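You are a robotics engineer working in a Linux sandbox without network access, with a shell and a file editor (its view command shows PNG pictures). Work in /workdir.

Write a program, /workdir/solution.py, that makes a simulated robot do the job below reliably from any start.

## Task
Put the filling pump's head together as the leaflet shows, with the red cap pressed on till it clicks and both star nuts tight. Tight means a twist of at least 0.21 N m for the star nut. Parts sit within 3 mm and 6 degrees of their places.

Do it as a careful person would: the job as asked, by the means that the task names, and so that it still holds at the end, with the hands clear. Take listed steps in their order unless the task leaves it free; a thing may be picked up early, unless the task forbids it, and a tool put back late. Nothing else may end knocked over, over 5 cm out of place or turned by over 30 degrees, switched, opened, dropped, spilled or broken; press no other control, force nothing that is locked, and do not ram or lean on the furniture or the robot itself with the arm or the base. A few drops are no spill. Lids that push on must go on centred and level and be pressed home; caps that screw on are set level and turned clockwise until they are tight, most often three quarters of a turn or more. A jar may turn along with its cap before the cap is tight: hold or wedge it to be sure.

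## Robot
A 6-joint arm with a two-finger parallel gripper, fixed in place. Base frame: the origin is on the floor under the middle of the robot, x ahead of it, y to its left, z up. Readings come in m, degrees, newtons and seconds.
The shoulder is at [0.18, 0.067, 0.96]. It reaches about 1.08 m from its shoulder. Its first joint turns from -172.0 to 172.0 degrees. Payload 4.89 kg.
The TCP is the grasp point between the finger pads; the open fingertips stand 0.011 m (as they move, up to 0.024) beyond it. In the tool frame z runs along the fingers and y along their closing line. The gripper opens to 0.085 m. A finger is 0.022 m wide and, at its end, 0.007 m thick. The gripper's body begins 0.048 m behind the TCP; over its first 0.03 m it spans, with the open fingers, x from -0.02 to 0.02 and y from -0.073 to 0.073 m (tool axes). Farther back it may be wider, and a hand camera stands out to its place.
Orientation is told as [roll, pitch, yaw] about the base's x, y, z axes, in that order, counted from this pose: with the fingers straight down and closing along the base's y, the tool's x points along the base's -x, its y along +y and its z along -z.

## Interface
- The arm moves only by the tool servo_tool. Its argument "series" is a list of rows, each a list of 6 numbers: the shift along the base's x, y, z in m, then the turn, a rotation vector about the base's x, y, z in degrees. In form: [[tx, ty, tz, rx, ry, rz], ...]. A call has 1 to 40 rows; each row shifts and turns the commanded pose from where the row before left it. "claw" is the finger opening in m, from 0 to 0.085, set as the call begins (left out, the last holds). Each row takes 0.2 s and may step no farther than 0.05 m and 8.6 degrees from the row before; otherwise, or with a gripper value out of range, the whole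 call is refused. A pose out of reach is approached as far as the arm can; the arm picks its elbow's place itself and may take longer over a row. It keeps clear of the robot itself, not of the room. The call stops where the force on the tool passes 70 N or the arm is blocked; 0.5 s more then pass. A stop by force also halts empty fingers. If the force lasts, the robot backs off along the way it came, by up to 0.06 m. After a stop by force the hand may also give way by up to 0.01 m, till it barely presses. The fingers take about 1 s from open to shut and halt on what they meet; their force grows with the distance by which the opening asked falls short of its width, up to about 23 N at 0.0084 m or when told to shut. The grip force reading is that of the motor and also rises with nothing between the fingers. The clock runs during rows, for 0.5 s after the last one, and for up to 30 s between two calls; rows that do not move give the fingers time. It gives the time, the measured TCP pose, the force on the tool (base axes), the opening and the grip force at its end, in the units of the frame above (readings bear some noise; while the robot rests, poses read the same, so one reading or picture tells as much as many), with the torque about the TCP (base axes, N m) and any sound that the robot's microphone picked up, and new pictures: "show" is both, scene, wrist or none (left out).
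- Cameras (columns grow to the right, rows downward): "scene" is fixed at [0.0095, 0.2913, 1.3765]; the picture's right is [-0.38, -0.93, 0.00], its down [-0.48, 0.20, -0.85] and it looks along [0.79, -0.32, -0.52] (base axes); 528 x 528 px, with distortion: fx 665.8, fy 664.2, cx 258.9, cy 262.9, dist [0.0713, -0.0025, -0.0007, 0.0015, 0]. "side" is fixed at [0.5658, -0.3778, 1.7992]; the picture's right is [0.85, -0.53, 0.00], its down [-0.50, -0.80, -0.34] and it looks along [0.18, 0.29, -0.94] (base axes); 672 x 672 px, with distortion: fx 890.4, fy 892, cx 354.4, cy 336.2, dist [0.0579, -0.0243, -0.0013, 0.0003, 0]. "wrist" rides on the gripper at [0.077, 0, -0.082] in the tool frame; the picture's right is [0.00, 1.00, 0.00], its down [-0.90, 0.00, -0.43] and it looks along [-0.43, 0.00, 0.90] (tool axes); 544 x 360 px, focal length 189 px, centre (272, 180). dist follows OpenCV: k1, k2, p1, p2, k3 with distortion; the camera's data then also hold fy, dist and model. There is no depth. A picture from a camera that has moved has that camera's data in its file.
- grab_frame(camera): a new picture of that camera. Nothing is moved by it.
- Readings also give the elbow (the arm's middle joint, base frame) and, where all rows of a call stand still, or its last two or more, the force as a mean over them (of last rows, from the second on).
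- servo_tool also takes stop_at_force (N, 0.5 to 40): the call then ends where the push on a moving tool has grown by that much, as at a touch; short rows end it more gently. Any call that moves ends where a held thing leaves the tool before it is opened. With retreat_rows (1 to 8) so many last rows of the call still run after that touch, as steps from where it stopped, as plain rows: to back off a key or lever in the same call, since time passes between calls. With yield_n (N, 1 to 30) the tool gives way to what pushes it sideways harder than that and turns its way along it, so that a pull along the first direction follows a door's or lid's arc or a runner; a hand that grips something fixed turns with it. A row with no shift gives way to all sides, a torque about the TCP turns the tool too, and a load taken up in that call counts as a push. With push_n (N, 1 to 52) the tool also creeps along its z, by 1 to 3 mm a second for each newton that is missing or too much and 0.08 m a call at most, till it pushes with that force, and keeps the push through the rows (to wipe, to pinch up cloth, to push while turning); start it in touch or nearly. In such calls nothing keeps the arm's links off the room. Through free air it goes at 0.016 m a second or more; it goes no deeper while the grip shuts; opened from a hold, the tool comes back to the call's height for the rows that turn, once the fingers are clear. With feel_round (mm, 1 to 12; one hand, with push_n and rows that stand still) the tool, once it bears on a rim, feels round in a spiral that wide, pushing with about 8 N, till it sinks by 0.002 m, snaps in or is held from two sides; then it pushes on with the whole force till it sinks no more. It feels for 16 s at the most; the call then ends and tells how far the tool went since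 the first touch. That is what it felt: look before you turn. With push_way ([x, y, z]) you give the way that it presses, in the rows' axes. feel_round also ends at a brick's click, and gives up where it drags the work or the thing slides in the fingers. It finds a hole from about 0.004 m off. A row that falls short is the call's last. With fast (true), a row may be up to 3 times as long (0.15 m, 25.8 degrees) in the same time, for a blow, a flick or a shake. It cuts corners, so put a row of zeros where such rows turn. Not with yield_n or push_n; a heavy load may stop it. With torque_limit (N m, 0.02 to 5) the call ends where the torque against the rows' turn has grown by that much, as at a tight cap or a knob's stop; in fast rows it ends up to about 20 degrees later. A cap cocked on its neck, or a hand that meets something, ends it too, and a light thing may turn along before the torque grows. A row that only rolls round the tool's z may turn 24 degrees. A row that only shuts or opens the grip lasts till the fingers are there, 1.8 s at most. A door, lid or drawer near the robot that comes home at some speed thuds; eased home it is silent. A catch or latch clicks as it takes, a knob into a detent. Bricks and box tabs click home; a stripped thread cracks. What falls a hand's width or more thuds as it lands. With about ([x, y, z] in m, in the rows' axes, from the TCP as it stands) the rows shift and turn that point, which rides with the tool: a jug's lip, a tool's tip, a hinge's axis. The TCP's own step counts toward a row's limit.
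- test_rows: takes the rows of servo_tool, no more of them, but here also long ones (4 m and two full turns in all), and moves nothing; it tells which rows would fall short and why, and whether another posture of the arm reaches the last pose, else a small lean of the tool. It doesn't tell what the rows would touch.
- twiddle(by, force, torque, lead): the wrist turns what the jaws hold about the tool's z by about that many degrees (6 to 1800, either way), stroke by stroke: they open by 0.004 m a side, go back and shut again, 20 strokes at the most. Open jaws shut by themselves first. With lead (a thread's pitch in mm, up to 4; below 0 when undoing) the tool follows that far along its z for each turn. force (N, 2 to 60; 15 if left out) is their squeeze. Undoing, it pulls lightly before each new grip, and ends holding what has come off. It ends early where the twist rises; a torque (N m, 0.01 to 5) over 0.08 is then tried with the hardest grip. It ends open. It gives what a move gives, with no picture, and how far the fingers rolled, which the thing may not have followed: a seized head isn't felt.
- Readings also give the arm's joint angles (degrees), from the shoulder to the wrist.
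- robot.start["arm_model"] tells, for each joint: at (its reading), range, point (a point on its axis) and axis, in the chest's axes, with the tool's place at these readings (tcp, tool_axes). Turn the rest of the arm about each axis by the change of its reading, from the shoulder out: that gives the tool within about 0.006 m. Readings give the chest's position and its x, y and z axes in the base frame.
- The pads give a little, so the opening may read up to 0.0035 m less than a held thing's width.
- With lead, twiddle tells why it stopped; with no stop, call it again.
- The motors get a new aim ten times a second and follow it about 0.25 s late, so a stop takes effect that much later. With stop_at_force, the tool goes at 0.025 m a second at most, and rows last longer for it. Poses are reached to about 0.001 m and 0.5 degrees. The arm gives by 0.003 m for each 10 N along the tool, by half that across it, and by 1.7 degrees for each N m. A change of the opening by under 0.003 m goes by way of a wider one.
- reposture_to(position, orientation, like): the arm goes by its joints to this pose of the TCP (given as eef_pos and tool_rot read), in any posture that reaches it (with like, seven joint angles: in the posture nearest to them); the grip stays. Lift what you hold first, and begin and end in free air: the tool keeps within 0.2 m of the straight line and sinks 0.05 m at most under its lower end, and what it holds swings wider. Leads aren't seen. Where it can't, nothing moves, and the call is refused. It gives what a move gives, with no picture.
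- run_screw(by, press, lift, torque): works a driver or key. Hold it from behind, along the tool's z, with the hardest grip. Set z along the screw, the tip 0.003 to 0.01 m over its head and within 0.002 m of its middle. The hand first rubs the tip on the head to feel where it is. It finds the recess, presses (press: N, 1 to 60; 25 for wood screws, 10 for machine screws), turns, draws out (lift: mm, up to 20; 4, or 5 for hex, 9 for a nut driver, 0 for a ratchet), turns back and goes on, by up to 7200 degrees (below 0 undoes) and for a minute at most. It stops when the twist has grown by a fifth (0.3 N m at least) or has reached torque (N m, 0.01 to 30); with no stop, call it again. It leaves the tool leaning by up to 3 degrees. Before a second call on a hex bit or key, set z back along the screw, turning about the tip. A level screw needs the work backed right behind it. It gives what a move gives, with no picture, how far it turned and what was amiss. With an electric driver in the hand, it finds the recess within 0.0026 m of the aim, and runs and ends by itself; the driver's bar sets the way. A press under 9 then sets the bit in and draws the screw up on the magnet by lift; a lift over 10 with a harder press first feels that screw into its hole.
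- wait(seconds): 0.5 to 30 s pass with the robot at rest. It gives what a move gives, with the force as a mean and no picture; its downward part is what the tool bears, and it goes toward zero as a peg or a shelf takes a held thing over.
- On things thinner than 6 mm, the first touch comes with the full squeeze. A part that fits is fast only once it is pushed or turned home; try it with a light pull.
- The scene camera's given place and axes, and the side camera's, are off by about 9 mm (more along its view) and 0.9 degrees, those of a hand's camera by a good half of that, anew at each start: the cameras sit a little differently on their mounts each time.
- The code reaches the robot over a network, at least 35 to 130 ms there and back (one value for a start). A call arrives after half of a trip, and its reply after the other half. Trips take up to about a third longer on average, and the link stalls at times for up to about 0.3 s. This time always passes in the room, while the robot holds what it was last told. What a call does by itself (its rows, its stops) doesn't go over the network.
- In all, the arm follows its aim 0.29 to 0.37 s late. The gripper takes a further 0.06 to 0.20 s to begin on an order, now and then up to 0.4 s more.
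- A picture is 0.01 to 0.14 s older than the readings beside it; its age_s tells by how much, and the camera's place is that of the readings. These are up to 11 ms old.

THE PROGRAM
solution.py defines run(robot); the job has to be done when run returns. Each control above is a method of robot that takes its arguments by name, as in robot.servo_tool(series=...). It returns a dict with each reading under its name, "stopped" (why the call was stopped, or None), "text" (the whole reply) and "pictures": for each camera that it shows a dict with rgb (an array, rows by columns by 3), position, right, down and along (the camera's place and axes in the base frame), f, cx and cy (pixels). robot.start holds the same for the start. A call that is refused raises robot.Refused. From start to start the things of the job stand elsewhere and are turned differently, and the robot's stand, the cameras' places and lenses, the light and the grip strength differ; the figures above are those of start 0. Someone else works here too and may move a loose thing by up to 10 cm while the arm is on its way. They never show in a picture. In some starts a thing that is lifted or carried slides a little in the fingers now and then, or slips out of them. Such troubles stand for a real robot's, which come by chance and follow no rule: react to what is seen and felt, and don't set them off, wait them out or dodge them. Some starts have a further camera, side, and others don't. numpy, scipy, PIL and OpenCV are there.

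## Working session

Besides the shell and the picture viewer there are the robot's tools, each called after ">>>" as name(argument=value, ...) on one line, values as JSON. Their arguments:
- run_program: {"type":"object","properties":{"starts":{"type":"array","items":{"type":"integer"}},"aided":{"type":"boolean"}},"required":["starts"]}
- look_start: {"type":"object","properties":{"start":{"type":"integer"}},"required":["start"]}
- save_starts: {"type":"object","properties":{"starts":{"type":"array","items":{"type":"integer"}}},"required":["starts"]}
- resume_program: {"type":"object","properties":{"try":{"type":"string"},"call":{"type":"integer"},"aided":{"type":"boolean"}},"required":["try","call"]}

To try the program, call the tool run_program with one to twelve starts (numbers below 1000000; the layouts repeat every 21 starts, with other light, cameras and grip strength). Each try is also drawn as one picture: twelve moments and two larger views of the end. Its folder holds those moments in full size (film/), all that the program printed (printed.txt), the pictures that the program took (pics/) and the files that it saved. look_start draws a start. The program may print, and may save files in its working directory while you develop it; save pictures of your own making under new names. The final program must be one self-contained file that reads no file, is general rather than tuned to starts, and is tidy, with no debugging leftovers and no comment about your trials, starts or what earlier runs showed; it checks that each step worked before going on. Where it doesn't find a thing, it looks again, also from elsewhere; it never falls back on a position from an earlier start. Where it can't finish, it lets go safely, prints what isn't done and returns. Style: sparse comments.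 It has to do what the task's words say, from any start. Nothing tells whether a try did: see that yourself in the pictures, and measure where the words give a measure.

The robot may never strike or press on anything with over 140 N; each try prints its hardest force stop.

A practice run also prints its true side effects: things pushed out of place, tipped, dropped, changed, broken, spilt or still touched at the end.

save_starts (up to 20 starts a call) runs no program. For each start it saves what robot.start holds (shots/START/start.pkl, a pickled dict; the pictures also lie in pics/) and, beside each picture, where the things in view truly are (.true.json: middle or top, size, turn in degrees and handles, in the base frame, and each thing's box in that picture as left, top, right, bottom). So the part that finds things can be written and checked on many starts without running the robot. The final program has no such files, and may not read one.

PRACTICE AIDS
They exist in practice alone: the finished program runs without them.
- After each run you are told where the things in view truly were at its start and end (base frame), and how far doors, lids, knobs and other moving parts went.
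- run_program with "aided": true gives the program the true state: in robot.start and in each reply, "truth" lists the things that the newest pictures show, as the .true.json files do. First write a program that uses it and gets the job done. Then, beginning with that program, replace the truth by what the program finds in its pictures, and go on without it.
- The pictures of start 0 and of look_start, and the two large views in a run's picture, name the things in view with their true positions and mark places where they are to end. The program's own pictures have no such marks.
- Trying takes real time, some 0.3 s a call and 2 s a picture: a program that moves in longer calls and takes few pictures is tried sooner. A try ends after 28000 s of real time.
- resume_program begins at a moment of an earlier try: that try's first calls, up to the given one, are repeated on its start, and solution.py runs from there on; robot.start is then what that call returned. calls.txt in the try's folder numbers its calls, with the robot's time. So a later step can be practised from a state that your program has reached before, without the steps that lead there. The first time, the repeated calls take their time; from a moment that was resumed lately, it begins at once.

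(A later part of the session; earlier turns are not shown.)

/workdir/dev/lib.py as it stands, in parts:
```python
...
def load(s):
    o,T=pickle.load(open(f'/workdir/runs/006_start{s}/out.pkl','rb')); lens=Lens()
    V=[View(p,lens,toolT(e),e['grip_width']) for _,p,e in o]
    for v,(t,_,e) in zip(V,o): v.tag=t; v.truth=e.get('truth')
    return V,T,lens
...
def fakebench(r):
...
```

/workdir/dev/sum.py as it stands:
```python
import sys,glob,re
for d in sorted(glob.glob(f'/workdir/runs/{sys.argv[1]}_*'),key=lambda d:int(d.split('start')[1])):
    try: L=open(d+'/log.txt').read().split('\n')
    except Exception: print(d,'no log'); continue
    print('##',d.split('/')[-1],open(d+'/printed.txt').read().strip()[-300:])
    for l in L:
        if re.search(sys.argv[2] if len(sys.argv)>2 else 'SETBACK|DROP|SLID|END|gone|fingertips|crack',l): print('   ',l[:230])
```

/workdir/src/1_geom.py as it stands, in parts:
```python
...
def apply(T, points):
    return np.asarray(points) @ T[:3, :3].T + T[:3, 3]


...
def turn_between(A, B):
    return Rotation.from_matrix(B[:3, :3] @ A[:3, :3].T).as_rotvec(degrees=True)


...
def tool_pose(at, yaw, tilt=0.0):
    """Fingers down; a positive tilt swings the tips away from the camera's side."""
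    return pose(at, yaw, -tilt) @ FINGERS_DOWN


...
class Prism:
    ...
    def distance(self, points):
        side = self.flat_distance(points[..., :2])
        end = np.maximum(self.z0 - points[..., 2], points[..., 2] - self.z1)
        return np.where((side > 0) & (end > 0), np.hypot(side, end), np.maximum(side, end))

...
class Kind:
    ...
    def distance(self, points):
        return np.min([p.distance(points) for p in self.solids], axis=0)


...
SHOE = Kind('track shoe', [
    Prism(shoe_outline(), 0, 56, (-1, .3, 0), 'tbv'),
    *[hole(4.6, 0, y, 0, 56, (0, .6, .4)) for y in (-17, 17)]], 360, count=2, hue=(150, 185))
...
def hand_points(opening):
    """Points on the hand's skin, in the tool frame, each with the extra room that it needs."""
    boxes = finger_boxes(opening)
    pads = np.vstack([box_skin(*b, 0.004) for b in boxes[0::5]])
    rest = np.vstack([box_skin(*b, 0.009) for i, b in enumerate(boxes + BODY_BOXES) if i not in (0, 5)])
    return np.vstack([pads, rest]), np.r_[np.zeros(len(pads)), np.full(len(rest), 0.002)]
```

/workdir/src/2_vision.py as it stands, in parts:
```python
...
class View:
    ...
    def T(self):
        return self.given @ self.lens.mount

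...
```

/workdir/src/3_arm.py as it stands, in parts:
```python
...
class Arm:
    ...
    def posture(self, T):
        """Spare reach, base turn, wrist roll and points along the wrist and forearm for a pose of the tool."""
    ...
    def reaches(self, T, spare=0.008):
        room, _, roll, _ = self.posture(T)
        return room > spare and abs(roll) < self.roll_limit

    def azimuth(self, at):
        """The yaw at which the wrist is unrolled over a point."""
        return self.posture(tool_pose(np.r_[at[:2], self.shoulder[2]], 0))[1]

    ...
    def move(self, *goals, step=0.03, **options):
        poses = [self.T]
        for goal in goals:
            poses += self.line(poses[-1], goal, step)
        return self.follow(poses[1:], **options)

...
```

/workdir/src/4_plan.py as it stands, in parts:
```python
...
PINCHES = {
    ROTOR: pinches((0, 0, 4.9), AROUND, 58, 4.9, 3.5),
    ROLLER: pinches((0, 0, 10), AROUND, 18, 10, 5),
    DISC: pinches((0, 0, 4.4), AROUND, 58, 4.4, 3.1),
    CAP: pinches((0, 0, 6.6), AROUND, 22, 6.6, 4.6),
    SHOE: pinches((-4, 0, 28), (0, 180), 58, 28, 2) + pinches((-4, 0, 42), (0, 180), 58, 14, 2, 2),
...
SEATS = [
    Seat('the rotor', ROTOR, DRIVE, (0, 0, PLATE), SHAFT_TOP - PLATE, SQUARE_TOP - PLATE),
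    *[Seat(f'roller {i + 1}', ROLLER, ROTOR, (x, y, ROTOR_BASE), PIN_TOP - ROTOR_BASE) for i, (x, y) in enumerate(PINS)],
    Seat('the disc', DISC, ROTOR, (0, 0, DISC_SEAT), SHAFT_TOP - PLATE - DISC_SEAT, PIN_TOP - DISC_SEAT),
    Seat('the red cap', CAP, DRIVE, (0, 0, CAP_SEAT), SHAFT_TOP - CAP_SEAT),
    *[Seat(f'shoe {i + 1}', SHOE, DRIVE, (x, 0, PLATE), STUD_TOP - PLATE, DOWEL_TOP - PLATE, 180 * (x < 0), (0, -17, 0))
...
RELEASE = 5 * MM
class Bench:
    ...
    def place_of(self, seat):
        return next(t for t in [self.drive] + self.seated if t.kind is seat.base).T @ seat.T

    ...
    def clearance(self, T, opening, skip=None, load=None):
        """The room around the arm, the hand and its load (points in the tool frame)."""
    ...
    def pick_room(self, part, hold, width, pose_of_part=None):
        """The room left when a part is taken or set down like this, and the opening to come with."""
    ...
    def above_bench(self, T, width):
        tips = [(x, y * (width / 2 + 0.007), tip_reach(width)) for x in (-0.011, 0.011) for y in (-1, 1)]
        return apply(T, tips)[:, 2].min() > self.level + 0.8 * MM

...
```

>>> run_program(starts=[0,1,3,4,5,6,7,8,10,11,12,13], aided=true)

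```text
start 0: the program ran to its end; ended at 421 s after 198 calls; force stops 0; side effects: none; picture: runs/013_start0/film.png
truly, at the start (base frame, m): pump drive middle [0.831, -0.019, 0.811], turned -132.0 degrees; pump rotor middle [0.59, 0.22, 0.759], turned -128.0 degrees; pump roller middle [0.974, -0.142, 0.75], turned 127.0 degrees; pump roller middle [0.603, 0.055, 0.75], turned 77.0 degrees; pump roller middle [0.818, 0.166, 0.75], turned -128.0 degrees; pump roller middle [0.621, 0.1, 0.75], turned 173.0 degrees; rotor disc middle [0.717, 0.071, 0.744], turned 177.0 degrees; track shoe middle [0.891, -0.155, 0.768], turned -64.0 degrees; track shoe middle [1.032, -0.195, 0.768], turned -144.0 degrees; rotor guard middle [0.793, -0.181, 0.745], turned -52.0 degrees; retaining cap middle [0.938, -0.239, 0.747], turned 154.0 degrees; star nut middle [0.707, -0.11, 0.748], turned 173.0 degrees; star nut middle [1.051, -0.125, 0.748], turned -73.0 degrees
truly, at the end (base frame, m): pump drive middle [0.831, -0.019, 0.811], turned -132.0 degrees; pump rotor middle [0.831, -0.018, 0.821], turned -132.0 degrees; pump roller middle [0.847, -0.033, 0.822], turned -89.0 degrees; pump roller middle [0.816, -0.004, 0.822], turned 35.0 degrees; pump roller middle [0.846, -0.003, 0.822], turned -87.0 degrees; pump roller middle [0.817, -0.034, 0.822], turned -137.0 degrees; rotor disc middle [0.831, -0.018, 0.836], turned 138.0 degrees; track shoe middle [0.865, -0.183, 0.774], turned -88.0 degrees; track shoe middle [0.798, -0.055, 0.83], turned -132.0 degrees; rotor guard middle [0.791, -0.183, 0.745], turned -53.0 degrees; retaining cap middle [0.831, -0.019, 0.848], turned 166.0 degrees; star nut middle [0.707, -0.11, 0.748], turned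 173.0 degrees; star nut middle [1.051, -0.125, 0.748], turned -73.0 degrees
Stopped: the track shoe was not found. Not done: shoe 2, the guard, star nut 1, star nut 2

start 1: the program ran to its end; ended at 855 s after 244 calls; force stops 0; side effects: none; picture: runs/013_start1/film.png
truly, at the start (base frame, m): pump drive middle [0.457, -0.65, 0.811], turned -105.0 degrees; pump rotor middle [0.561, -0.402, 0.759], turned 3.0 degrees; pump roller middle [0.367, -0.429, 0.75], turned 58.0 degrees; pump roller middle [0.469, -0.493, 0.75], turned -107.0 degrees; pump roller middle [0.463, -0.292, 0.75], turned 94.0 degrees; pump roller middle [0.342, -0.647, 0.75], turned 87.0 degrees; rotor disc middle [0.427, -0.399, 0.744], turned -97.0 degrees; track shoe middle [0.372, -0.816, 0.768], turned -141.0 degrees; track shoe middle [0.28, -0.805, 0.768], turned -57.0 degrees; rotor guard middle [0.278, -0.653, 0.745], turned -93.0 degrees; retaining cap middle [0.497, -0.807, 0.747], turned 127.0 degrees; star nut middle [0.438, -0.926, 0.748], turned -26.0 degrees; star nut middle [0.322, -0.475, 0.748], turned 21.0 degrees
truly, at the end (base frame, m): pump drive middle [0.457, -0.65, 0.811], turned -105.0 degrees; pump rotor middle [0.457, -0.65, 0.821], turned -15.0 degrees; pump roller middle [0.438, -0.644, 0.822], turned 125.0 degrees; pump roller middle [0.463, -0.63, 0.822], turned -139.0 degrees; pump roller middle [0.452, -0.67, 0.822], turned 37.0 degrees; pump roller middle [0.478, -0.655, 0.822], turned 121.0 degrees; rotor disc middle [0.458, -0.65, 0.836], turned -106.0 degrees; track shoe middle [0.444, -0.697, 0.83], turned -105.0 degrees; track shoe middle [0.47, -0.603, 0.83], turned 75.0 degrees; rotor guard middle [0.457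, -0.65, 0.863], turned -105.0 degrees; retaining cap middle [0.457, -0.65, 0.848], turned -178.0 degrees; star nut middle [0.488, -0.601, 0.876], turned -18.0 degrees; star nut middle [0.426, -0.7, 0.876], turned 40.0 degrees; pump leaflet middle [0.689, -0.672, 0.873], turned -87.0 degrees

start 3: the program ran to its end; ended at 336 s after 157 calls; force stops 0; side effects: none; picture: runs/013_start3/film.png
truly, at the start (base frame, m): pump drive middle [0.556, -0.521, 0.811], turned -90.0 degrees; pump rotor middle [0.555, -0.677, 0.759], turned -166.0 degrees; pump roller middle [0.382, -0.508, 0.75], turned 134.0 degrees; pump roller middle [0.356, -0.207, 0.75], turned 95.0 degrees; pump roller middle [0.445, -0.405, 0.75], turned -17.0 degrees; pump roller middle [0.635, -0.393, 0.75], turned 68.0 degrees; rotor disc middle [0.462, -0.325, 0.744], turned 146.0 degrees; track shoe middle [0.487, -0.776, 0.768], turned 5.0 degrees; track shoe middle [0.674, -0.796, 0.768], turned -3.0 degrees; rotor guard middle [0.375, -0.626, 0.745], turned -93.0 degrees; retaining cap middle [0.444, -0.552, 0.747], turned -76.0 degrees; star nut middle [0.642, -0.658, 0.748], turned 78.0 degrees; star nut middle [0.439, -0.692, 0.748], turned -2.0 degrees; blue source line middle [0.705, -0.065, 0.743]; red source line middle [0.705, 0.025, 0.743]; blue line plug middle [0.832, -0.087, 0.746], turned -90.0 degrees
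truly, at the end (base frame, m): pump drive middle [0.556, -0.521, 0.811], turned -90.0 degrees; pump rotor middle [0.556, -0.521, 0.821], turned 177.0 degrees; pump roller middle [0.535, -0.52, 0.822], turned -149.0 degrees; pump roller middle [0.422, -0.342, 0.748], turned 111.0 degrees; pump roller middle [0.558, -0.5, 0.822], turned -6.0 degrees; pump roller middle [0.578, -0.522, 0.822], turned 147.0 degrees; rotor disc middle [0.462, -0.325, 0.744], turned 146.0 degrees; track shoe middle [0.487, -0.776, 0.768], turned 5.0 degrees; track shoe middle [0.674, -0.796, 0.768], turned -3.0 degrees; rotor guard middle [0.375, -0.626, 0.745], turned -93.0 degrees; retaining cap middle [0.444, -0.552, 0.747], turned -76.0 degrees; star nut middle [0.642, -0.658, 0.748], turned 78.0 degrees; star nut middle [0.439, -0.692, 0.748], turned -2.0 degrees; filter barrel middle [0.83, -1.01, 0.767], turned 90.0 degrees; membrane ring middle [0.77, -1.1, 0.747], turned 90.0 degrees
Stopped: the roller was not found. Not done: roller 4, the disc, the red cap, shoe 1, shoe 2, the guard, star nut 1, star nut 2

start 4: the program ran to its end; ended at 862 s after 243 calls; force stops 0; side effects: none; picture: runs/013_start4/film.png
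truly, at the start (base frame, m): pump drive middle [0.456, -0.581, 0.811], turned -88.0 degrees; pump rotor middle [0.315, -0.275, 0.759], turned 137.0 degrees; pump roller middle [0.484, -0.361, 0.75], turned 60.0 degrees; pump roller middle [0.571, -0.499, 0.75], turned -125.0 degrees; pump roller middle [0.427, -0.389, 0.75], turned -21.0 degrees; pump roller middle [0.391, -0.284, 0.75], turned -61.0 degrees; rotor disc middle [0.349, -0.37, 0.744], turned 0.0 degrees; track shoe middle [0.62, -0.804, 0.768], turned 93.0 degrees; track shoe middle [0.498, -0.808, 0.768], turned 92.0 degrees; rotor guard middle [0.328, -0.533, 0.745], turned -102.0 degrees; retaining cap middle [0.599, -0.637, 0.747], turned 18.0 degrees; star nut middle [0.364, -0.749, 0.748], turned -130.0 degrees; star nut middle [0.294, -0.7, 0.748], turned -132.0 degrees; blue source line middle [0.655, -0.115, 0.743]; red source line middle [0.655, -0.026, 0.743]; pump leaflet middle [0.741, -0.487, 0.873], turned -90.0 degrees
truly, at the end (base frame, m): pump drive middle [0.456, -0.58, 0.811], turned -88.0 degrees; pump rotor middle [0.456, -0.58, 0.821], turned -178.0 degrees; pump roller middle [0.457, -0.602, 0.822], turned 30.0 degrees; pump roller middle [0.455, -0.56, 0.822], turned -161.0 degrees; pump roller middle [0.434, -0.581, 0.822], turned 53.0 degrees; pump roller middle [0.477, -0.579, 0.822], turned 1.0 degrees; rotor disc middle [0.455, -0.58, 0.836], turned -87.0 degrees; track shoe middle [0.454, -0.531, 0.83], turned 92.0 degrees; track shoe middle [0.457, -0.63, 0.83], turned -88.0 degrees; rotor guard middle [0.456, -0.58, 0.863], turned -88.0 degrees; retaining cap middle [0.456, -0.58, 0.848], turned 6.0 degrees; star nut middle [0.44, -0.637, 0.876], turned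 176.0 degrees; star nut middle [0.471, -0.524, 0.876], turned -179.0 degrees; pump leaflet middle [0.741, -0.487, 0.873], turned -90.0 degrees

start 5: the program ran to its end; ended at 836 s after 248 calls; force stops 0; side effects: none; picture: runs/013_start5/film.png
truly, at the start (base frame, m): pump drive middle [0.396, -0.565, 0.811], turned -67.0 degrees; pump rotor middle [0.498, -0.411, 0.759], turned -2.0 degrees; pump roller middle [0.325, -0.365, 0.75], turned 67.0 degrees; pump roller middle [0.429, -0.352, 0.75], turned 14.0 degrees; pump roller middle [0.477, -0.713, 0.75], turned 86.0 degrees; pump roller middle [0.523, -0.532, 0.75], turned -29.0 degrees; rotor disc middle [0.409, -0.248, 0.744], turned -3.0 degrees; track shoe middle [0.265, -0.805, 0.768], turned -58.0 degrees; track shoe middle [0.458, -0.802, 0.768], turned -45.0 degrees; rotor guard middle [0.259, -0.628, 0.745], turned -91.0 degrees; retaining cap middle [0.384, -0.836, 0.747], turned 24.0 degrees; star nut middle [0.347, -0.745, 0.748], turned -56.0 degrees; star nut middle [0.239, -0.403, 0.748], turned 39.0 degrees; blue source line middle [0.605, -0.115, 0.743]; blue line plug middle [0.732, -0.137, 0.746], turned -90.0 degrees; red source line middle [0.605, -0.025, 0.743]
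truly, at the end (base frame, m): pump drive middle [0.396, -0.565, 0.811], turned -67.0 degrees; pump rotor middle [0.396, -0.565, 0.821], turned -67.0 degrees; pump roller middle [0.376, -0.574, 0.822], turned -5.0 degrees; pump roller middle [0.404, -0.584, 0.822], turned 8.0 degrees; pump roller middle [0.387, -0.546, 0.822], turned 88.0 degrees; pump roller middle [0.415, -0.557, 0.822], turned -129.0 degrees; rotor disc middle [0.396, -0.565, 0.836], turned -67.0 degrees; track shoe middle [0.377, -0.52, 0.83], turned 113.0 degrees; track shoe middle [0.415, -0.609, 0.83], turned -67.0 degrees; rotor guard middle [0.396, -0.566, 0.863], turned -67.0 degrees; retaining cap middle [0.396, -0.565, 0.848], turned 69.0 degrees; star nut middle [0.402, -0.623, 0.876], turned -100.0 degrees; star nut middle [0.389, -0.507, 0.876], turned 18.0 degrees; pump leaflet middle [0.7, -0.508, 0.873], turned -99.0 degrees

start 6: the program ran to its end; ended at 858 s after 246 calls; force stops 0; side effects: none; picture: runs/013_start6/film.png
truly, at the start (base frame, m): pump drive middle [0.509, -0.585, 0.811], turned -84.0 degrees; pump rotor middle [0.531, -0.425, 0.759], turned -92.0 degrees; pump roller middle [0.62, -0.374, 0.75], turned -80.0 degrees; pump roller middle [0.592, -0.456, 0.75], turned -133.0 degrees; pump roller middle [0.467, -0.445, 0.75], turned -87.0 degrees; pump roller middle [0.351, -0.397, 0.75], turned -55.0 degrees; rotor disc middle [0.525, -0.316, 0.744], turned 81.0 degrees; track shoe middle [0.63, -0.535, 0.768], turned 19.0 degrees; track shoe middle [0.431, -0.769, 0.768], turned -76.0 degrees; rotor guard middle [0.383, -0.603, 0.745], turned 97.0 degrees; retaining cap middle [0.467, -0.823, 0.747], turned 170.0 degrees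; star nut middle [0.54, -0.766, 0.748], turned 46.0 degrees; star nut middle [0.346, -0.719, 0.748], turned 86.0 degrees; blue source line middle [0.705, -0.115, 0.743]; red source line middle [0.705, -0.025, 0.743]
truly, at the end (base frame, m): pump drive middle [0.509, -0.585, 0.811], turned -84.0 degrees; pump rotor middle [0.509, -0.585, 0.821], turned -174.0 degrees; pump roller middle [0.512, -0.605, 0.822], turned -105.0 degrees; pump roller middle [0.507, -0.563, 0.822], turned -129.0 degrees; pump roller middle [0.53, -0.582, 0.822], turned -17.0 degrees; pump roller middle [0.489, -0.588, 0.822], turned 40.0 degrees; rotor disc middle [0.51, -0.585, 0.836], turned 6.0 degrees; track shoe middle [0.515, -0.633, 0.83], turned -84.0 degrees; track shoe middle [0.503, -0.537, 0.83], turned 96.0 degrees; rotor guard middle [0.508, -0.584, 0.863], turned 96.0 degrees; retaining cap middle [0.509, -0.585, 0.848], turned 176.0 degrees; star nut middle [0.498, -0.642, 0.876], turned -55.0 degrees; star nut middle [0.52, -0.527, 0.876], turned 66.0 degrees; pump leaflet middle [0.808, -0.667, 0.873], turned -79.0 degrees

start 7: the program ran to its end; ended at 858 s after 259 calls; force stops 0; side effects: none; picture: runs/013_start7/film.png
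truly, at the start (base frame, m): pump drive middle [0.479, -0.617, 0.811], turned -96.0 degrees; pump rotor middle [0.543, -0.425, 0.759], turned 14.0 degrees; pump roller middle [0.641, -0.751, 0.75], turned -157.0 degrees; pump roller middle [0.512, -0.228, 0.75], turned -5.0 degrees; pump roller middle [0.53, -0.491, 0.75], turned 90.0 degrees; pump roller middle [0.463, -0.428, 0.75], turned -129.0 degrees; rotor disc middle [0.424, -0.321, 0.744], turned 19.0 degrees; track shoe middle [0.413, -0.777, 0.768], turned 55.0 degrees; track shoe middle [0.512, -0.757, 0.768], turned -48.0 degrees; rotor guard middle [0.35, -0.613, 0.745], turned -83.0 degrees; retaining cap middle [0.485, -0.876, 0.747], turned -84.0 degrees; star nut middle [0.62, -0.638, 0.748], turned 173.0 degrees; star nut middle [0.617, -0.516, 0.748], turned 166.0 degrees; blue source line middle [0.705, -0.115, 0.743]; red source line middle [0.705, -0.025, 0.743]; blue line spike middle [0.834, -0.093, 0.747], turned -90.0 degrees
truly, at the end (base frame, m): pump drive middle [0.479, -0.617, 0.811], turned -96.0 degrees; pump rotor middle [0.479, -0.617, 0.821], turned -9.0 degrees; pump roller middle [0.475, -0.638, 0.822], turned 62.0 degrees; pump roller middle [0.457, -0.614, 0.822], turned 40.0 degrees; pump roller middle [0.499, -0.62, 0.822], turned 160.0 degrees; pump roller middle [0.482, -0.596, 0.822], turned -156.0 degrees; rotor disc middle [0.479, -0.617, 0.836], turned -8.0 degrees; track shoe middle [0.484, -0.569, 0.83], turned 84.0 degrees; track shoe middle [0.474, -0.666, 0.83], turned -96.0 degrees; rotor guard middle [0.479, -0.616, 0.863], turned -96.0 degrees; retaining cap middle [0.479, -0.617, 0.848], turned 137.0 degrees; star nut middle [0.456, -0.671, 0.876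], turned 113.0 degrees; star nut middle [0.502, -0.563, 0.876], turned 172.0 degrees; pump leaflet middle [0.801, -0.672, 0.873], turned -84.0 degrees

start 8: the program ran to its end; ended at 178 s after 64 calls; force stops 0; side effects: none; picture: runs/013_start8/film.png
truly, at the start (base frame, m): pump drive middle [0.465, -0.69, 0.811], turned -90.0 degrees; pump rotor middle [0.463, -0.448, 0.759], turned 51.0 degrees; pump roller middle [0.413, -0.363, 0.75], turned -123.0 degrees; pump roller middle [0.608, -0.699, 0.75], turned 84.0 degrees; pump roller middle [0.399, -0.549, 0.75], turned 174.0 degrees; pump roller middle [0.567, -0.47, 0.75], turned 64.0 degrees; rotor disc middle [0.508, -0.542, 0.744], turned 1.0 degrees; track shoe middle [0.463, -0.907, 0.768], turned -160.0 degrees; track shoe middle [0.546, -0.833, 0.768], turned 3.0 degrees; rotor guard middle [0.336, -0.731, 0.745], turned -71.0 degrees; retaining cap middle [0.564, -0.746, 0.747], turned -102.0 degrees; star nut middle [0.329, -0.873, 0.748], turned 18.0 degrees; star nut middle [0.309, -0.605, 0.748], turned 0.0 degrees; blue source line middle [0.655, -0.215, 0.743]; red source line middle [0.655, -0.125, 0.743]
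truly, at the end (base frame, m): pump drive middle [0.465, -0.69, 0.811], turned -90.0 degrees; pump rotor middle [0.5, -0.49, 0.764], turned 21.0 degrees; pump roller middle [0.413, -0.363, 0.75], turned -123.0 degrees; pump roller middle [0.608, -0.699, 0.75], turned 84.0 degrees; pump roller middle [0.399, -0.549, 0.75], turned 174.0 degrees; pump roller middle [0.567, -0.47, 0.75], turned 64.0 degrees; rotor disc middle [0.508, -0.543, 0.744], turned 1.0 degrees; track shoe middle [0.463, -0.907, 0.768], turned -160.0 degrees; track shoe middle [0.546, -0.833, 0.768], turned 3.0 degrees; rotor guard middle [0.336, -0.731, 0.745], turned -71.0 degrees; retaining cap middle [0.564, -0.746, 0.747], turned -102.0 degrees; star nut middle [0.329, -0.873, 0.748], turned 18.0 degrees; star nut middle [0.309, -0.605, 0.748], turned 0.0 degrees
Stopped: the rotor was not found. Not done: the rotor, roller 1, roller 2, roller 3, roller 4, the disc, the red cap, shoe 1, shoe 2, the guard, star nut 1, star nut 2

start 10: the program ran to its end; ended at 844 s after 252 calls; force stops 0; side effects: none; picture: runs/013_start10/film.png
truly, at the start (base frame, m): pump drive middle [0.806, -0.159, 0.811], turned -40.0 degrees; pump rotor middle [0.708, 0.014, 0.759], turned 74.0 degrees; pump roller middle [0.68, -0.087, 0.75], turned -76.0 degrees; pump roller middle [0.949, -0.188, 0.75], turned -175.0 degrees; pump roller middle [0.828, -0.366, 0.75], turned -78.0 degrees; pump roller middle [0.617, -0.094, 0.75], turned -175.0 degrees; rotor disc middle [0.544, -0.002, 0.744], turned 30.0 degrees; track shoe middle [1.018, -0.257, 0.768], turned -147.0 degrees; track shoe middle [0.905, -0.376, 0.768], turned 146.0 degrees; rotor guard middle [0.743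, -0.263, 0.745], turned -39.0 degrees; retaining cap middle [0.972, -0.117, 0.747], turned -180.0 degrees; star nut middle [0.916, -0.244, 0.748], turned -29.0 degrees; star nut middle [0.616, -0.187, 0.748], turned -59.0 degrees; blue source line middle [0.615, 0.311, 0.743]; red source line middle [0.552, 0.374, 0.743]; blue line spike middle [0.691, 0.418, 0.747], turned -45.0 degrees
truly, at the end (base frame, m): pump drive middle [0.806, -0.159, 0.811], turned -40.0 degrees; pump rotor middle [0.806, -0.159, 0.821], turned 141.0 degrees; pump roller middle [0.793, -0.176, 0.822], turned 7.0 degrees; pump roller middle [0.79, -0.146, 0.822], turned 162.0 degrees; pump roller middle [0.819, -0.143, 0.822], turned 12.0 degrees; pump roller middle [0.823, -0.172, 0.822], turned 171.0 degrees; rotor disc middle [0.806, -0.158, 0.836], turned -39.0 degrees; track shoe middle [0.844, -0.19, 0.83], turned -40.0 degrees; track shoe middle [0.768, -0.128, 0.83], turned 140.0 degrees; rotor guard middle [0.806, -0.159, 0.863], turned -40.0 degrees; retaining cap middle [0.806, -0.159, 0.848], turned 178.0 degrees; star nut middle [0.838, -0.208, 0.876], turned -16.0 degrees; star nut middle [0.774, -0.11, 0.876], turned -73.0 degrees; pump leaflet middle [0.986, 0.082, 0.873], turned -44.0 degrees

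start 11: the program ran to its end; ended at 1457 s after 762 calls; force stops 0; side effects: none; picture: runs/013_start11/film.png
truly, at the start (base frame, m): pump drive middle [0.442, -0.658, 0.811], turned -70.0 degrees; pump rotor middle [0.602, -0.494, 0.759], turned -72.0 degrees; pump roller middle [0.316, -0.524, 0.75], turned 148.0 degrees; pump roller middle [0.247, -0.467, 0.75], turned 6.0 degrees; pump roller middle [0.311, -0.828, 0.75], turned 50.0 degrees; pump roller middle [0.275, -0.564, 0.75], turned -118.0 degrees; rotor disc middle [0.482, -0.465, 0.744], turned -95.0 degrees; track shoe middle [0.446, -0.848, 0.768], turned 105.0 degrees; track shoe middle [0.502, -0.944, 0.768], turned 81.0 degrees; rotor guard middle [0.285, -0.675, 0.745], turned -83.0 degrees; retaining cap middle [0.269, -0.873, 0.747], turned -82.0 degrees; star nut middle [0.346, -0.953, 0.748], turned -81.0 degrees; star nut middle [0.257, -0.814, 0.748], turned 64.0 degrees
truly, at the end (base frame, m): pump drive middle [0.442, -0.658, 0.811], turned -70.0 degrees; pump rotor middle [0.442, -0.658, 0.821], turned -70.0 degrees; pump roller middle [0.462, -0.65, 0.822], turned -114.0 degrees; pump roller middle [0.449, -0.678, 0.822], turned 17.0 degrees; pump roller middle [0.422, -0.664, 0.822], turned -23.0 degrees; pump roller middle [0.434, -0.638, 0.822], turned -100.0 degrees; rotor disc middle [0.441, -0.657, 0.836], turned -71.0 degrees; track shoe middle [0.358, -0.818, 0.768], turned 105.0 degrees; track shoe middle [0.502, -0.944, 0.768], turned 81.0 degrees; rotor guard middle [0.285, -0.675, 0.745], turned -83.0 degrees; retaining cap middle [0.442, -0.658, 0.848], turned -72.0 degrees; star nut middle [0.346, -0.953, 0.748], turned -81.0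 degrees; star nut middle [0.257, -0.814, 0.748], turned 64.0 degrees; pump leaflet middle [0.691, -0.771, 0.873], turned -95.0 degrees
Stopped: the track shoe could not be taken. Not done: shoe 1, shoe 2, the guard, star nut 1, star nut 2

start 12: the program ran to its end; ended at 913 s after 267 calls; force stops 0; side effects: none; picture: runs/013_start12/film.png
truly, at the start (base frame, m): pump drive middle [0.445, -0.656, 0.811], turned -90.0 degrees; pump rotor middle [0.445, -0.457, 0.759], turned 104.0 degrees; pump roller middle [0.314, -0.754, 0.75], turned -158.0 degrees; pump roller middle [0.54, -0.471, 0.75], turned 44.0 degrees; pump roller middle [0.346, -0.69, 0.75], turned 117.0 degrees; pump roller middle [0.579, -0.366, 0.75], turned -81.0 degrees; rotor disc middle [0.522, -0.299, 0.744], turned 148.0 degrees; track shoe middle [0.443, -0.838, 0.768], turned 17.0 degrees; track shoe middle [0.568, -0.786, 0.768], turned 1.0 degrees; rotor guard middle [0.325, -0.58, 0.745], turned -91.0 degrees; retaining cap middle [0.366, -0.845, 0.747], turned -129.0 degrees; star nut middle [0.475, -0.909, 0.748], turned 135.0 degrees; star nut middle [0.293, -0.839, 0.748], turned 65.0 degrees; blue source line middle [0.655, -0.165, 0.743]; red source line middle [0.655, -0.075, 0.743]
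truly, at the end (base frame, m): pump drive middle [0.445, -0.655, 0.811], turned -90.0 degrees; pump rotor middle [0.445, -0.655, 0.821], turned 91.0 degrees; pump roller middle [0.444, -0.634, 0.822], turned -156.0 degrees; pump roller middle [0.424, -0.655, 0.822], turned 107.0 degrees; pump roller middle [0.466, -0.655, 0.822], turned 119.0 degrees; pump roller middle [0.445, -0.676, 0.822], turned -119.0 degrees; rotor disc middle [0.445, -0.655, 0.836], turned 90.0 degrees; track shoe middle [0.445, -0.606, 0.83], turned 90.0 degrees; track shoe middle [0.445, -0.705, 0.83], turned -90.0 degrees; rotor guard middle [0.444, -0.655, 0.863], turned -90.0 degrees; retaining cap middle [0.445, -0.655, 0.848], turned -109.0 degrees; star nut middle [0.462, -0.599, 0.876], turned 120.0 degrees; star nut middle [0.428, -0.711, 0.876], turned 2.0 degrees; pump leaflet middle [0.717, -0.606, 0.873], turned -91.0 degrees

start 13: the program ran to its end; ended at 818 s after 231 calls; force stops 0; side effects: none; picture: runs/013_start13/film.png
truly, at the start (base frame, m): pump drive middle [0.437, -0.586, 0.811], turned -93.0 degrees; pump rotor middle [0.366, -0.398, 0.759], turned 174.0 degrees; pump roller middle [0.418, -0.254, 0.75], turned 5.0 degrees; pump roller middle [0.229, -0.536, 0.75], turned -116.0 degrees; pump roller middle [0.476, -0.46, 0.75], turned 43.0 degrees; pump roller middle [0.535, -0.654, 0.75], turned 46.0 degrees; rotor disc middle [0.51, -0.376, 0.744], turned -72.0 degrees; track shoe middle [0.465, -0.837, 0.768], turned 66.0 degrees; track shoe middle [0.378, -0.827, 0.768], turned -53.0 degrees; rotor guard middle [0.317, -0.685, 0.745], turned 93.0 degrees; retaining cap middle [0.493, -0.737, 0.747], turned -159.0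 degrees; star nut middle [0.533, -0.452, 0.748], turned -94.0 degrees; star nut middle [0.292, -0.571, 0.748], turned 101.0 degrees; pump leaflet middle [0.699, -0.493, 0.873], turned -80.0 degrees; blue source line middle [0.605, -0.115, 0.743]
truly, at the end (base frame, m): pump drive middle [0.436, -0.586, 0.811], turned -93.0 degrees; pump rotor middle [0.437, -0.586, 0.821], turned 178.0 degrees; pump roller middle [0.458, -0.586, 0.822], turned 76.0 degrees; pump roller middle [0.437, -0.607, 0.822], turned -117.0 degrees; pump roller middle [0.416, -0.586, 0.822], turned 120.0 degrees; pump roller middle [0.438, -0.565, 0.822], turned 128.0 degrees; rotor disc middle [0.437, -0.586, 0.836], turned 178.0 degrees; track shoe middle [0.44, -0.537, 0.83], turned 87.0 degrees; track shoe middle [0.434, -0.635, 0.83], turned -93.0 degrees; rotor guard middle [0.437, -0.585, 0.863], turned 86.0 degrees; retaining cap middle [0.436, -0.586, 0.848], turned -168.0 degrees; star nut middle [0.457, -0.531, 0.876], turned 174.0 degrees; star nut middle [0.416, -0.641, 0.876], turned 49.0 degrees; pump leaflet middle [0.699, -0.493, 0.873], turned -80.0 degrees
```

```bash
cd /workdir; python dev/sum.py 013 | awk '{ if ($0==p) next; p=$0; print }' | cut -c1-200 | grep -v "DROP.*scene" | awk '/start11/{f=1} /start12/{f=0} {if(f){n++; if(n>6) next} print}'; grep -h tighten runs/013_*/log.txt | cut -c1-200 | head -20
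```

```text
## 013_start0 Stopped: the track shoe was not found. Not done: shoe 2, the guard, star nut 1, star nut 2
    [90|25] DROP roller wrist tcp [ 0.96 -0.12  0.8 ] [([0.964, -0.122, 0.75], -173.0, 0), ([0.816, -0.004, 0.822], 35.0, 0), ([0.846, -0.003, 0.822], -87.0, 0), ([0.817, -0.035, 0.822], -137.0, 0)]
    [90|25] SETBACK the roller slipped out of the fingers
    [147|36] DROP track shoe wrist tcp [ 0.84 -0.1   0.89] [([0.865, -0.183, 0.774], -88.0, 12), ([1.032, -0.195, 0.768], -144.0, 0)]
    [147|36] SETBACK the track shoe slipped out of the fingers
    [194|52] END t 420.6 cpu 33 left ['shoe 2', 'the guard', 'star nut 1', 'star nut 2']
## 013_start1 
    [146|39]   SLID [-1.33  0.24  1.83] [-0.08 -2.02 -0.04] 0.91
    [244|50] END t 855.3 cpu 35 left []
## 013_start3 Stopped: the roller was not found. Not done: roller 4, the disc, the red cap, shoe 1, shoe 2, the guard, star nut 1, star nut 2
    [45|19] DROP rotor wrist tcp [ 0.56 -0.65  0.87] [([0.552, -0.677, 0.759], -168.0, 0)]
    [45|19] SETBACK the rotor slipped out of the fingers
    [55|21] DROP rotor wrist tcp [ 0.55 -0.65  0.87] [([0.557, -0.677, 0.759], -170.0, 0)]
    [55|21] SETBACK the rotor slipped out of the fingers
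    [127|36] DROP roller wrist tcp [ 0.48 -0.41  0.85] [([0.535, -0.52, 0.822], -149.0, 0), ([0.422, -0.342, 0.748], 111.0, 90), ([0.558, -0.5, 0.822], -6.0, 0), ([0.578, -0.522, 0.822], 147.0, 0)]
    [127|36] SETBACK the roller slipped out of the fingers
    [151|48] END t 336.1 cpu 28 left ['roller 4', 'the disc', 'the red cap', 'shoe 1', 'shoe 2', 'the guard', 'star nut 1', 'star nut 2']
## 013_start4 
    [243|50] END t 862.2 cpu 34 left []
## 013_start5 
    [248|50] END t 835.8 cpu 31 left []
## 013_start6 
    [77|22] SETBACK the roller did not come between the fingers
    [246|50] END t 858.3 cpu 39 left []
## 013_start7 
    [94|27]   SLID [-0.63 -0.17 -1.93] [ 0.01 -1.36  0.02] 0.77
    [151|37]   SLID [1.92 0.17 2.22] [-0.14  4.29  0.34] 0.87
    [166|40]   SLID [-2.76  0.14  2.24] [-0.07 -4.32  0.09] 0.92
    [179|43] SETBACK the drive is not where it was
    [229|51]   SLID [ 0.41  0.04 -4.1 ] [ 0.01  0.37 -0.37] 0.84
    [259|52] END t 858.4 cpu 44 left []
## 013_start8 Stopped: the rotor was not found. Not done: the rotor, roller 1, roller 2, roller 3, roller 4, the disc, the red cap, shoe 1, shoe 2, the guard, star nut 1, star nut 2
    [34|13] DROP rotor wrist tcp [ 0.5  -0.54  0.82] [([0.5, -0.49, 0.764], 21.0, 10)]
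    [34|13] SETBACK the rotor slipped out of the fingers
    [62|27] END t 177.4 cpu 45 left ['the rotor', 'roller 1', 'roller 2', 'roller 3', 'roller 4', 'the disc', 'the red cap', 'shoe 1', 'shoe 2', 'the guard', 'star nut 1', 'star nut 2']
## 013_start10 
    [252|52] END t 844.1 cpu 36 left []
## 013_start11 Stopped: the track shoe could not be taken. Not done: shoe 1, shoe 2, the guard, star nut 1, star nut 2
    [214|41] SETBACK the track shoe could not be taken
    [295|49] SETBACK the track shoe could not be taken
    [369|57] SETBACK the track shoe could not be taken
    [446|65] SETBACK the track shoe could not be taken
    [527|73] SETBACK the track shoe could not be taken
## 013_start12 
    [61|20]   SLID [-1.89 -0.11  0.44] [-0.02 -0.26 -0.02] 0.73
    [267|51] END t 913.2 cpu 34 left []
## 013_start13 
    [231|50] END t 818.0 cpu 36 left []
[190|45]   tighten 0.38 [0.34 0.3  0.27 0.38 0.34 0.45] [27.7 27.7 27.7 27.9 27.9 27.9] []
[239|49]   tighten 0.39 [0.23 0.21 0.36 0.39 0.47] [27.6 27.6 28.1 28.1 28.1] []
[213|48]   tighten 0.37 [0.26 0.31 0.33 0.24 0.37 0.4 ] [27.5 27.5 27.5 27.5 27.5 28. ] []
[247|51]   tighten 0.4 [0.2  0.24 0.27 0.4  0.34 0.45] [27.4 27.4 27.4 27.4 27.4 28.2] []
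[219|46]   tighten 0.37 [0.37 0.37] [27.5 27.5] []
[262|50]   tighten 0.38 [0.35 0.29 0.38 0.44] [28. 28. 28. 28.] []
[198|46]   tighten 0.48 [0.34 0.34 0.32 0.36 0.48 0.48] [27.7 27.7 27.7 28.2 28.2 28.2] []
[226|49]   tighten 0.39 [0.27 0.31 0.28 0.44 0.39] [27.6 27.6 27.6 27.6 27.9] []
[205|46]   tighten 0.42 [0.3  0.39 0.36 0.36 0.42 0.49] [27.6 27.6 27.6 27.6 27.6 28. ] []
[238|49]   tighten 0.37 [0.23 0.36 0.37 0.43] [27.6 27.6 27.6 27.6] []
[206|46]   tighten 0.39 [0.3  0.39 0.36 0.4 ] [27.8 27.8 27.8 27.8] []
[243|49]   tighten 0.39 [0.18 0.32 0.3  0.34 0.44 0.39] [27.5 27.5 27.5 27.5 27.9 27.9] []
[211|46]   tighten 0.37 [0.36 0.34 0.39 0.37] [27.6 27.6 27.6 28.1] []
[241|49]   tighten 0.37 [0.34 0.29 0.37 0.41] [27.4 27.4 28.1 28.1] []
[218|48]   tighten 0.41 [0.24 0.47 0.41] [27.6 27.6 27.6] []
[254|51]   tighten 0.39 [0.22 0.36 0.39 0.39] [27.8 27.8 27.8 27.8] []
```

```bash
cd /workdir && sed -n '/== shoe 1/,$p' runs/013_start11/log.txt | cut -c1-160 | head -14; grep -B7 -A8 "drive is not" runs/013_start7/log.txt | cut -c1-170;  grep -B3 -A4 "did not come" runs/013_start6/log.txt | cut -c1-170; cat runs/013_*/log.txt | grep " head " | awk '{print $4}' | sort -n | head -12 | tr '\n' ' '; cat runs/013_*/log.txt | grep -c " feel "; cat runs/013_*/log.txt | grep -c " lower "; cat runs/013_*/log.txt | grep " press " | awk '{print $3, $NF}' | sort | uniq -c;  cat runs/013_*/log.txt | grep " inspect " | sed 's/.*\] \(-\?[0-9.]*\) \([0-9.]*\) err.*/\2/' | sort -n | head -20 | tr '\n' ' '
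```

```text
[132|33] == shoe 1 t 269.2
[132|33]   plan ('stage', array([ 0.36, -0.81,  0.74])) lean 12 roll 1 room 9.4
[134|34]   confirm track shoe [ 0.1  0.1 -0. ] 0.92 err [ 0.7  0.5 -0.4] 0 tilt 0
[138|34]   grasp [-0.17  0.11  0.  ] w 58.0 [0.7 0.2 0.1]
[140|34]   set down [ 0.58 -0.32  0.19] stopped in row 15: the force on the tool changed by as much as was asked; the commanded pose now lies on the row's line,
[142|34]   plan ('stage', array([ 0.36, -0.81,  0.74])) lean 4 roll -4 room 30.0
[144|35]   confirm track shoe [ 0.17 -0.26 -0.  ] 0.76 err [ 0.8  0.7 -0.4] 0 tilt 0
[147|35]   grasp [-0.38 -0.16  0.24] w 58.1 [ 0.2  0.4 -0.3]
[149|35]   set down [-0.38 -0.85  0.12] stopped in row 16: the force on the tool changed by as much as was asked; the commanded pose now lies on the row's line,
[151|35]   plan ('stage', array([ 0.36, -0.81,  0.74])) lean 4 roll -4 room 30.0
[153|36]   confirm track shoe [ 0.6   0.43 -0.  ] 0.73 err [ 1.2  0.8 -0.4] 0 tilt 0
[159|36]   grasp [-0.58  0.19  0.65] w 58.0 [0.8 0.3 0.1]
[161|36]   set down [-0.37  0.59 -0.1 ] stopped in row 15: the force on the tool changed by as much as was asked; the commanded pose now lies on the row's line,
[163|36]   plan ('stage', array([ 0.36, -0.81,  0.74])) lean 4 roll -4 room 30.0
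[171|41]   inspect [-0.04  0.34 -0.  ] 0.2 0.9 err [-0.3  0.2 -0.2] 0 tilt 0 rotor -1.5
[171|41] == the guard t 387.6
[171|41]   plan direct lean 0 roll 7 room 4.0
[173|42]   confirm guard [ 0.98 -0.06  0.01] 0.74 err [ 0.5 -0.7 -0.3] -0 tilt 0
[177|42]   grasp [-0.15  0.39 -0.41] w 57.7 [ 0.7 -0.1  2.5]
[179|43]   hold [-0.66 -0.59 -0.47] [0.05 0.24 0.04] 0.77 true [ 0.3 -0.6 -0.7] tilt 0
[179|43]   head 0.26 0.26 shift 0.10 err [ 0.1 -0.5 -0.2] 0 tilt 0
[179|43] SETBACK the drive is not where it was
[181|43]   set down [ 0.23 -0.17  0.6 ] stopped in row 14: the force on the tool changed by as much as was asked; the commanded pose now lies on the row's line, as far al
[183|43] == the guard t 419.5
[183|43]   plan direct lean 0 roll 39 room 19.6
[185|44]   confirm guard [-0.66  0.36  0.  ] 0.72 err [ 0.4 -0.5 -0.3] 1 tilt 0
[188|44]   grasp [-0.6   0.09 -0.23] w 58.2 [ 0.3 -0.6  0.2]
[190|45]   hold [-0.3  -0.25 -0.36] [0.05 0.29 0.37] 0.78 true [ 1.2 -0.9 -0.7] tilt 0
[190|45]   head 0.57 0.59 shift 0.36 err [ 0.1 -0.5 -0.2] 0 tilt 0
[192|45]   lower 0.3 off [0.26 0.11] [-0.1 -0.5 -0.8] True None
[70|21]   plan direct lean 0 roll 2 room 20.8
[72|22]   confirm roller [-0.28 -0.17 -0.  ] 0.82 err [-0.3  0.1 -0.4] -0 tilt 0
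[75|22]   grasp [-0.38 -0.34 -0.13] w 0.0 [-1.3 -0.4  0.3]
[77|22] SETBACK the roller did not come between the fingers
[77|22] == roller 3 t 177.6
[77|22]   plan direct lean 0 roll 3 room 20.8
[79|23]   confirm roller [-0.19 -0.15 -0.  ] 0.84 err [-1.   0.8 -0.4] 0 tilt 0
[79|23]   found roller [ 0.62 -0.46  0.75] 0.81 err [ 0.3  0.1 -0.4] 0 tilt 0
0.26 0.49 0.53 0.56 0.59 0.59 0.6 0.6 0.6 0.61 0.61 0.61 15
115
      7 12 ['snap']
0.22 0.24 0.24 0.25 0.26 0.26 0.26 0.27 0.28 0.28 0.29 0.29 0.29 0.35 0.35 0.4 0.61 0.61 0.66 0.67 
```

```bash
cd /workdir && cat > dev/e1.py <<'E'
exec(open('/workdir/dev/lib.py').read())
V,a,b=fakebench('013_start11')
seat=SEATS[7]; place=b.place_of(seat)
for part in [t for t in b.loose if t.kind is SHOE]:
  for p in PINCHES[SHOE]:
    hold=p.hold()[0]; T=place@hold
    print(part.middle, 'seat', a.reaches(T), np.array(a.posture(T)[:3]), round(b.clearance(T,p.width+RELEASE,part),4), 'pick', b.above_bench(part.T@hold,p.width), b.pick_room(part,hold,p.width), np.array(a.posture(part.T@hold)[:3]))
    pts,extra=hand_points(round(p.width+RELEASE,3)); P=apply(T,pts)
    print([(t.kind.name,round(float((t.distance(P)-extra).min()),4), pts[(t.distance(P)-extra).argmin()]*1000) for t in b.things if (t.distance(P)-extra).min()<0.006])
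print([(t.kind.name,t.middle) for t in b.things])
E
python dev/e1.py
```

```text
[ 0.5  -0.94  0.77] seat True [  0.1  -69.98   0.35] 0.0105 pick True (-1.0, 0.058) [  -0.12  -72.21 -154.31]
[]
[ 0.5  -0.94  0.77] seat False [   0.1   -69.98 -179.65] 0.0105 pick True (-1.0, 0.058) [ -0.12 -72.21  25.69]
[]
[ 0.5  -0.94  0.77] seat True [  0.1  -69.98   0.35] 0.0105 pick True (-1.0, 0.058) [  -0.12  -72.21 -154.31]
[]
[ 0.5  -0.94  0.77] seat False [   0.1   -69.98 -179.65] 0.0105 pick True (-1.0, 0.058) [ -0.12 -72.21  25.69]
[]
[ 0.36 -0.82  0.77] seat True [  0.1  -69.98   0.35] 0.0105 pick True (-1.0, 0.058) [  0.06 -78.83 175.91]
[]
[ 0.36 -0.82  0.77] seat False [   0.1   -69.98 -179.65] 0.0105 pick True (np.float64(0.027022862401802204), 0.07) [  0.06 -78.83  -4.09]
[]
[ 0.36 -0.82  0.77] seat True [  0.1  -69.98   0.35] 0.0105 pick True (-1.0, 0.058) [  0.06 -78.83 175.91]
[]
[ 0.36 -0.82  0.77] seat False [   0.1   -69.98 -179.65] 0.0105 pick True (0.03, 0.07) [  0.06 -78.83  -4.09]
[]
[('pump drive', array([ 0.44, -0.66,  0.81])), ('leaflet', array([ 0.71, -0.77,  0.85])), ('rotor', array([ 0.44, -0.66,  0.82])), ('roller', array([ 0.46, -0.65,  0.82])), ('roller', array([ 0.43, -0.64,  0.82])), ('roller', array([ 0.42, -0.66,  0.82])), ('roller', array([ 0.45, -0.68,  0.82])), ('rotor disc', array([ 0.44, -0.66,  0.84])), ('red cap', array([ 0.44, -0.66,  0.85])), ('guard', array([ 0.29, -0.67,  0.74])), ('track shoe', array([ 0.5 , -0.94,  0.77])), ('star nut', array([ 0.26, -0.81,  0.75])), ('star nut', array([ 0.35, -0.95,  0.75])), ('track shoe', array([ 0.36, -0.82,  0.77]))]
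```

```bash
cd /workdir && python - <<'E'
import pickle
s=pickle.load(open('shots/0/start.pkl','rb'))
m=s['arm_model']
for k in m: print(k,m[k])
E
cat src/1_geom.py src/2_vision.py src/3_arm.py > solution.py; cat >> solution.py <<'E'

def run(robot):
    arm=Arm(robot); seen=set()
    for at in ((0.45,-0.25,0.76),(0.5,-0.55,0.76)):
        az=arm.azimuth(np.array(at))
        arm.move(tool_pose(np.r_[at[:2],1.05],az))
        for tilt in (-62,-45,45,62):
            line=[]
            for yaw in range(-150,151,30):
                T=tool_pose(at,az+yaw,tilt)
                P=[arm.T]+arm.line(arm.T,T,0.05,8)
                rows=[[float(x) for x in np.r_[b[:3,3]-a[:3,3],turn_between(a,b)]] for a,b in zip(P,P[1:])]
                if len(rows)>40: line.append('?'); continue
                d=robot.test_rows(series=rows)
                ok='short' not in d['text'] and 'not' not in d['text']
                if d['text'][:40] not in seen and len(seen)<7: seen.add(d['text'][:40]); print('   ',tilt,yaw,d['text'][:330].replace('\n',' | '))
                line.append(('Y' if ok else 'n')+('Y' if arm.reaches(T) else 'n'))
            print(at,tilt,' '.join(line))
E
```

```text
at [-60.8, 1.32, 0.0, 92.53, 93.85, 90.0, -60.8]
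range [[-170.0, 170.0], [-95.0, 112.0], [0.0, 0.0], [2.0, 164.0], [-66.0, 273.0], [-170.0, 170.0], [-175.0, 175.0]]
point [[0.06, 0.0, 0.0], [0.1805, 0.0673, 0.0], [0.1805, 0.0673, 0.0], [0.0709, -0.0052, 0.4249], [0.2617, -0.3466, 0.3986], [0.3726, -0.2846, 0.3986], [0.4213, -0.3719, 0.2986]]
axis [[0.0, 0.0, 1.0], [0.873, 0.4878, 0.0], [0.0, 0.0, 0.0], [0.873, 0.4878, 0.0], [-0.873, -0.4878, 0.0], [-0.4878, 0.873, 0.0], [0.0, 0.0, -1.0]]
slides [False, False, False, False, False, False, False]
tcp [0.4213, -0.3719, 0.1565]
tool_axes [[-1.0, 0.0, 0.0], [0.0, 1.0, 0.0], [0.0, 0.0, -1.0]]
```

>>> run_program(starts=[9], aided=true)

```text
start 9: the program ran to its end; ended at 10 s after 90 calls; force stops 0; side effects: none; picture: runs/014_start9/film.png
truly, at the start (base frame, m): pump drive middle [0.448, -0.492, 0.811], turned 177.0 degrees; pump rotor middle [0.573, -0.301, 0.759], turned -145.0 degrees; pump roller middle [0.348, -0.327, 0.75], turned 70.0 degrees; pump roller middle [0.332, -0.716, 0.75], turned -28.0 degrees; pump roller middle [0.3, -0.411, 0.75], turned -52.0 degrees; pump roller middle [0.506, -0.336, 0.75], turned -106.0 degrees; rotor disc middle [0.419, -0.289, 0.744], turned -135.0 degrees; track shoe middle [0.285, -0.787, 0.768], turned -15.0 degrees; track shoe middle [0.497, -0.747, 0.768], turned -172.0 degrees; rotor guard middle [0.301, -0.513, 0.745], turned -87.0 degrees; retaining cap middle [0.412, -0.742, 0.747], turned 144.0 degrees; star nut middle [0.361, -0.66, 0.748], turned 110.0 degrees; star nut middle [0.418, -0.608, 0.748], turned -131.0 degrees; blue source line middle [0.605, -0.065, 0.743]; blue line plug middle [0.732, -0.087, 0.746], turned -90.0 degrees
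truly, at the end (base frame, m): pump drive middle [0.448, -0.492, 0.811], turned 177.0 degrees; pump rotor middle [0.573, -0.301, 0.759], turned -145.0 degrees; pump roller middle [0.348, -0.327, 0.75], turned 70.0 degrees; pump roller middle [0.332, -0.716, 0.75], turned -28.0 degrees; pump roller middle [0.3, -0.411, 0.75], turned -52.0 degrees; pump roller middle [0.506, -0.336, 0.75], turned -106.0 degrees; rotor disc middle [0.419, -0.289, 0.744], turned -135.0 degrees; track shoe middle [0.285, -0.787, 0.768], turned -15.0 degrees; track shoe middle [0.497, -0.747, 0.768], turned -172.0 degrees; rotor guard middle [0.301, -0.513, 0.745], turned -87.0 degrees; retaining cap middle [0.412, -0.742, 0.747], turned 144.0 degrees; star nut middle [0.361, -0.66, 0.748], turned 110.0 degrees; star nut middle [0.418, -0.608, 0.748], turned -131.0 degrees; pump leaflet middle [0.686, -0.581, 0.873], turned -89.0 degrees
    -62 -150 would fall short: row 26, 27 (row 26: the arm would meet the robot's body; short by 0.011 m and 6.0 degrees; no clear posture reaches the last pose from here; it does with the tool turned by [-5.0, -14.0, 0.0] degrees about the base axes)
    -62 -120 every row is in reach
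    -62 120 would fall short: row 23 (row 23: the arm would meet the robot's body; short by 0.007 m and 3.0 degrees; no clear posture reaches the last pose from here; it does with the tool turned by [-2.0, -7.0, 13.0] degrees about the base axes)
(0.45, -0.25, 0.76) -62 nY YY YY YY YY YY YY YY YY nY YY
(0.45, -0.25, 0.76) -45 YY YY YY YY YY YY YY YY YY YY YY
(0.45, -0.25, 0.76) 45 YY YY YY YY YY YY YY YY YY YY YY
    62 -60 would fall short: row 16 (row 16: the arm would meet the robot's body; short by 0.013 m and 4.0 degrees; another posture of the arm reaches the last pose)
    62 0 would fall short: row 7, 8 (row 7: the arm would meet the robot's body; short by 0.004 m and 1.0 degrees; no clear posture reaches the last pose from here; it does with the tool turned by [-5.0, 5.0, -13.0] degrees about the base axes)
    62 30 would fall short: row 11, 12 (row 11: the arm would meet the robot's body; short by 0.014 m and 3.0 degrees; no clear posture reaches the last pose from here; it does with the tool turned by [-7.0, 2.0, -13.0] degrees about the base axes)
(0.45, -0.25, 0.76) 62 Yn YY YY nY YY nY nY YY YY YY Yn
    -62 0 would fall short: row 7, 8 (row 7: joint 3 at its end (1 is at the shoulder); short by 0.022 m and 5.0 degrees; no clear posture reaches the last pose from here; it does with the tool turned by [-14.0, -19.0, -19.0] degrees about the base axes)
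(0.5, -0.55, 0.76) -62 YY YY YY YY Yn nn nn YY YY nY YY
(0.5, -0.55, 0.76) -45 YY YY YY YY YY YY YY YY YY YY YY
(0.5, -0.55, 0.76) 45 YY YY YY YY YY YY YY YY YY YY YY
(0.5, -0.55, 0.76) 62 nn YY YY nY YY YY YY YY YY YY Yn
```

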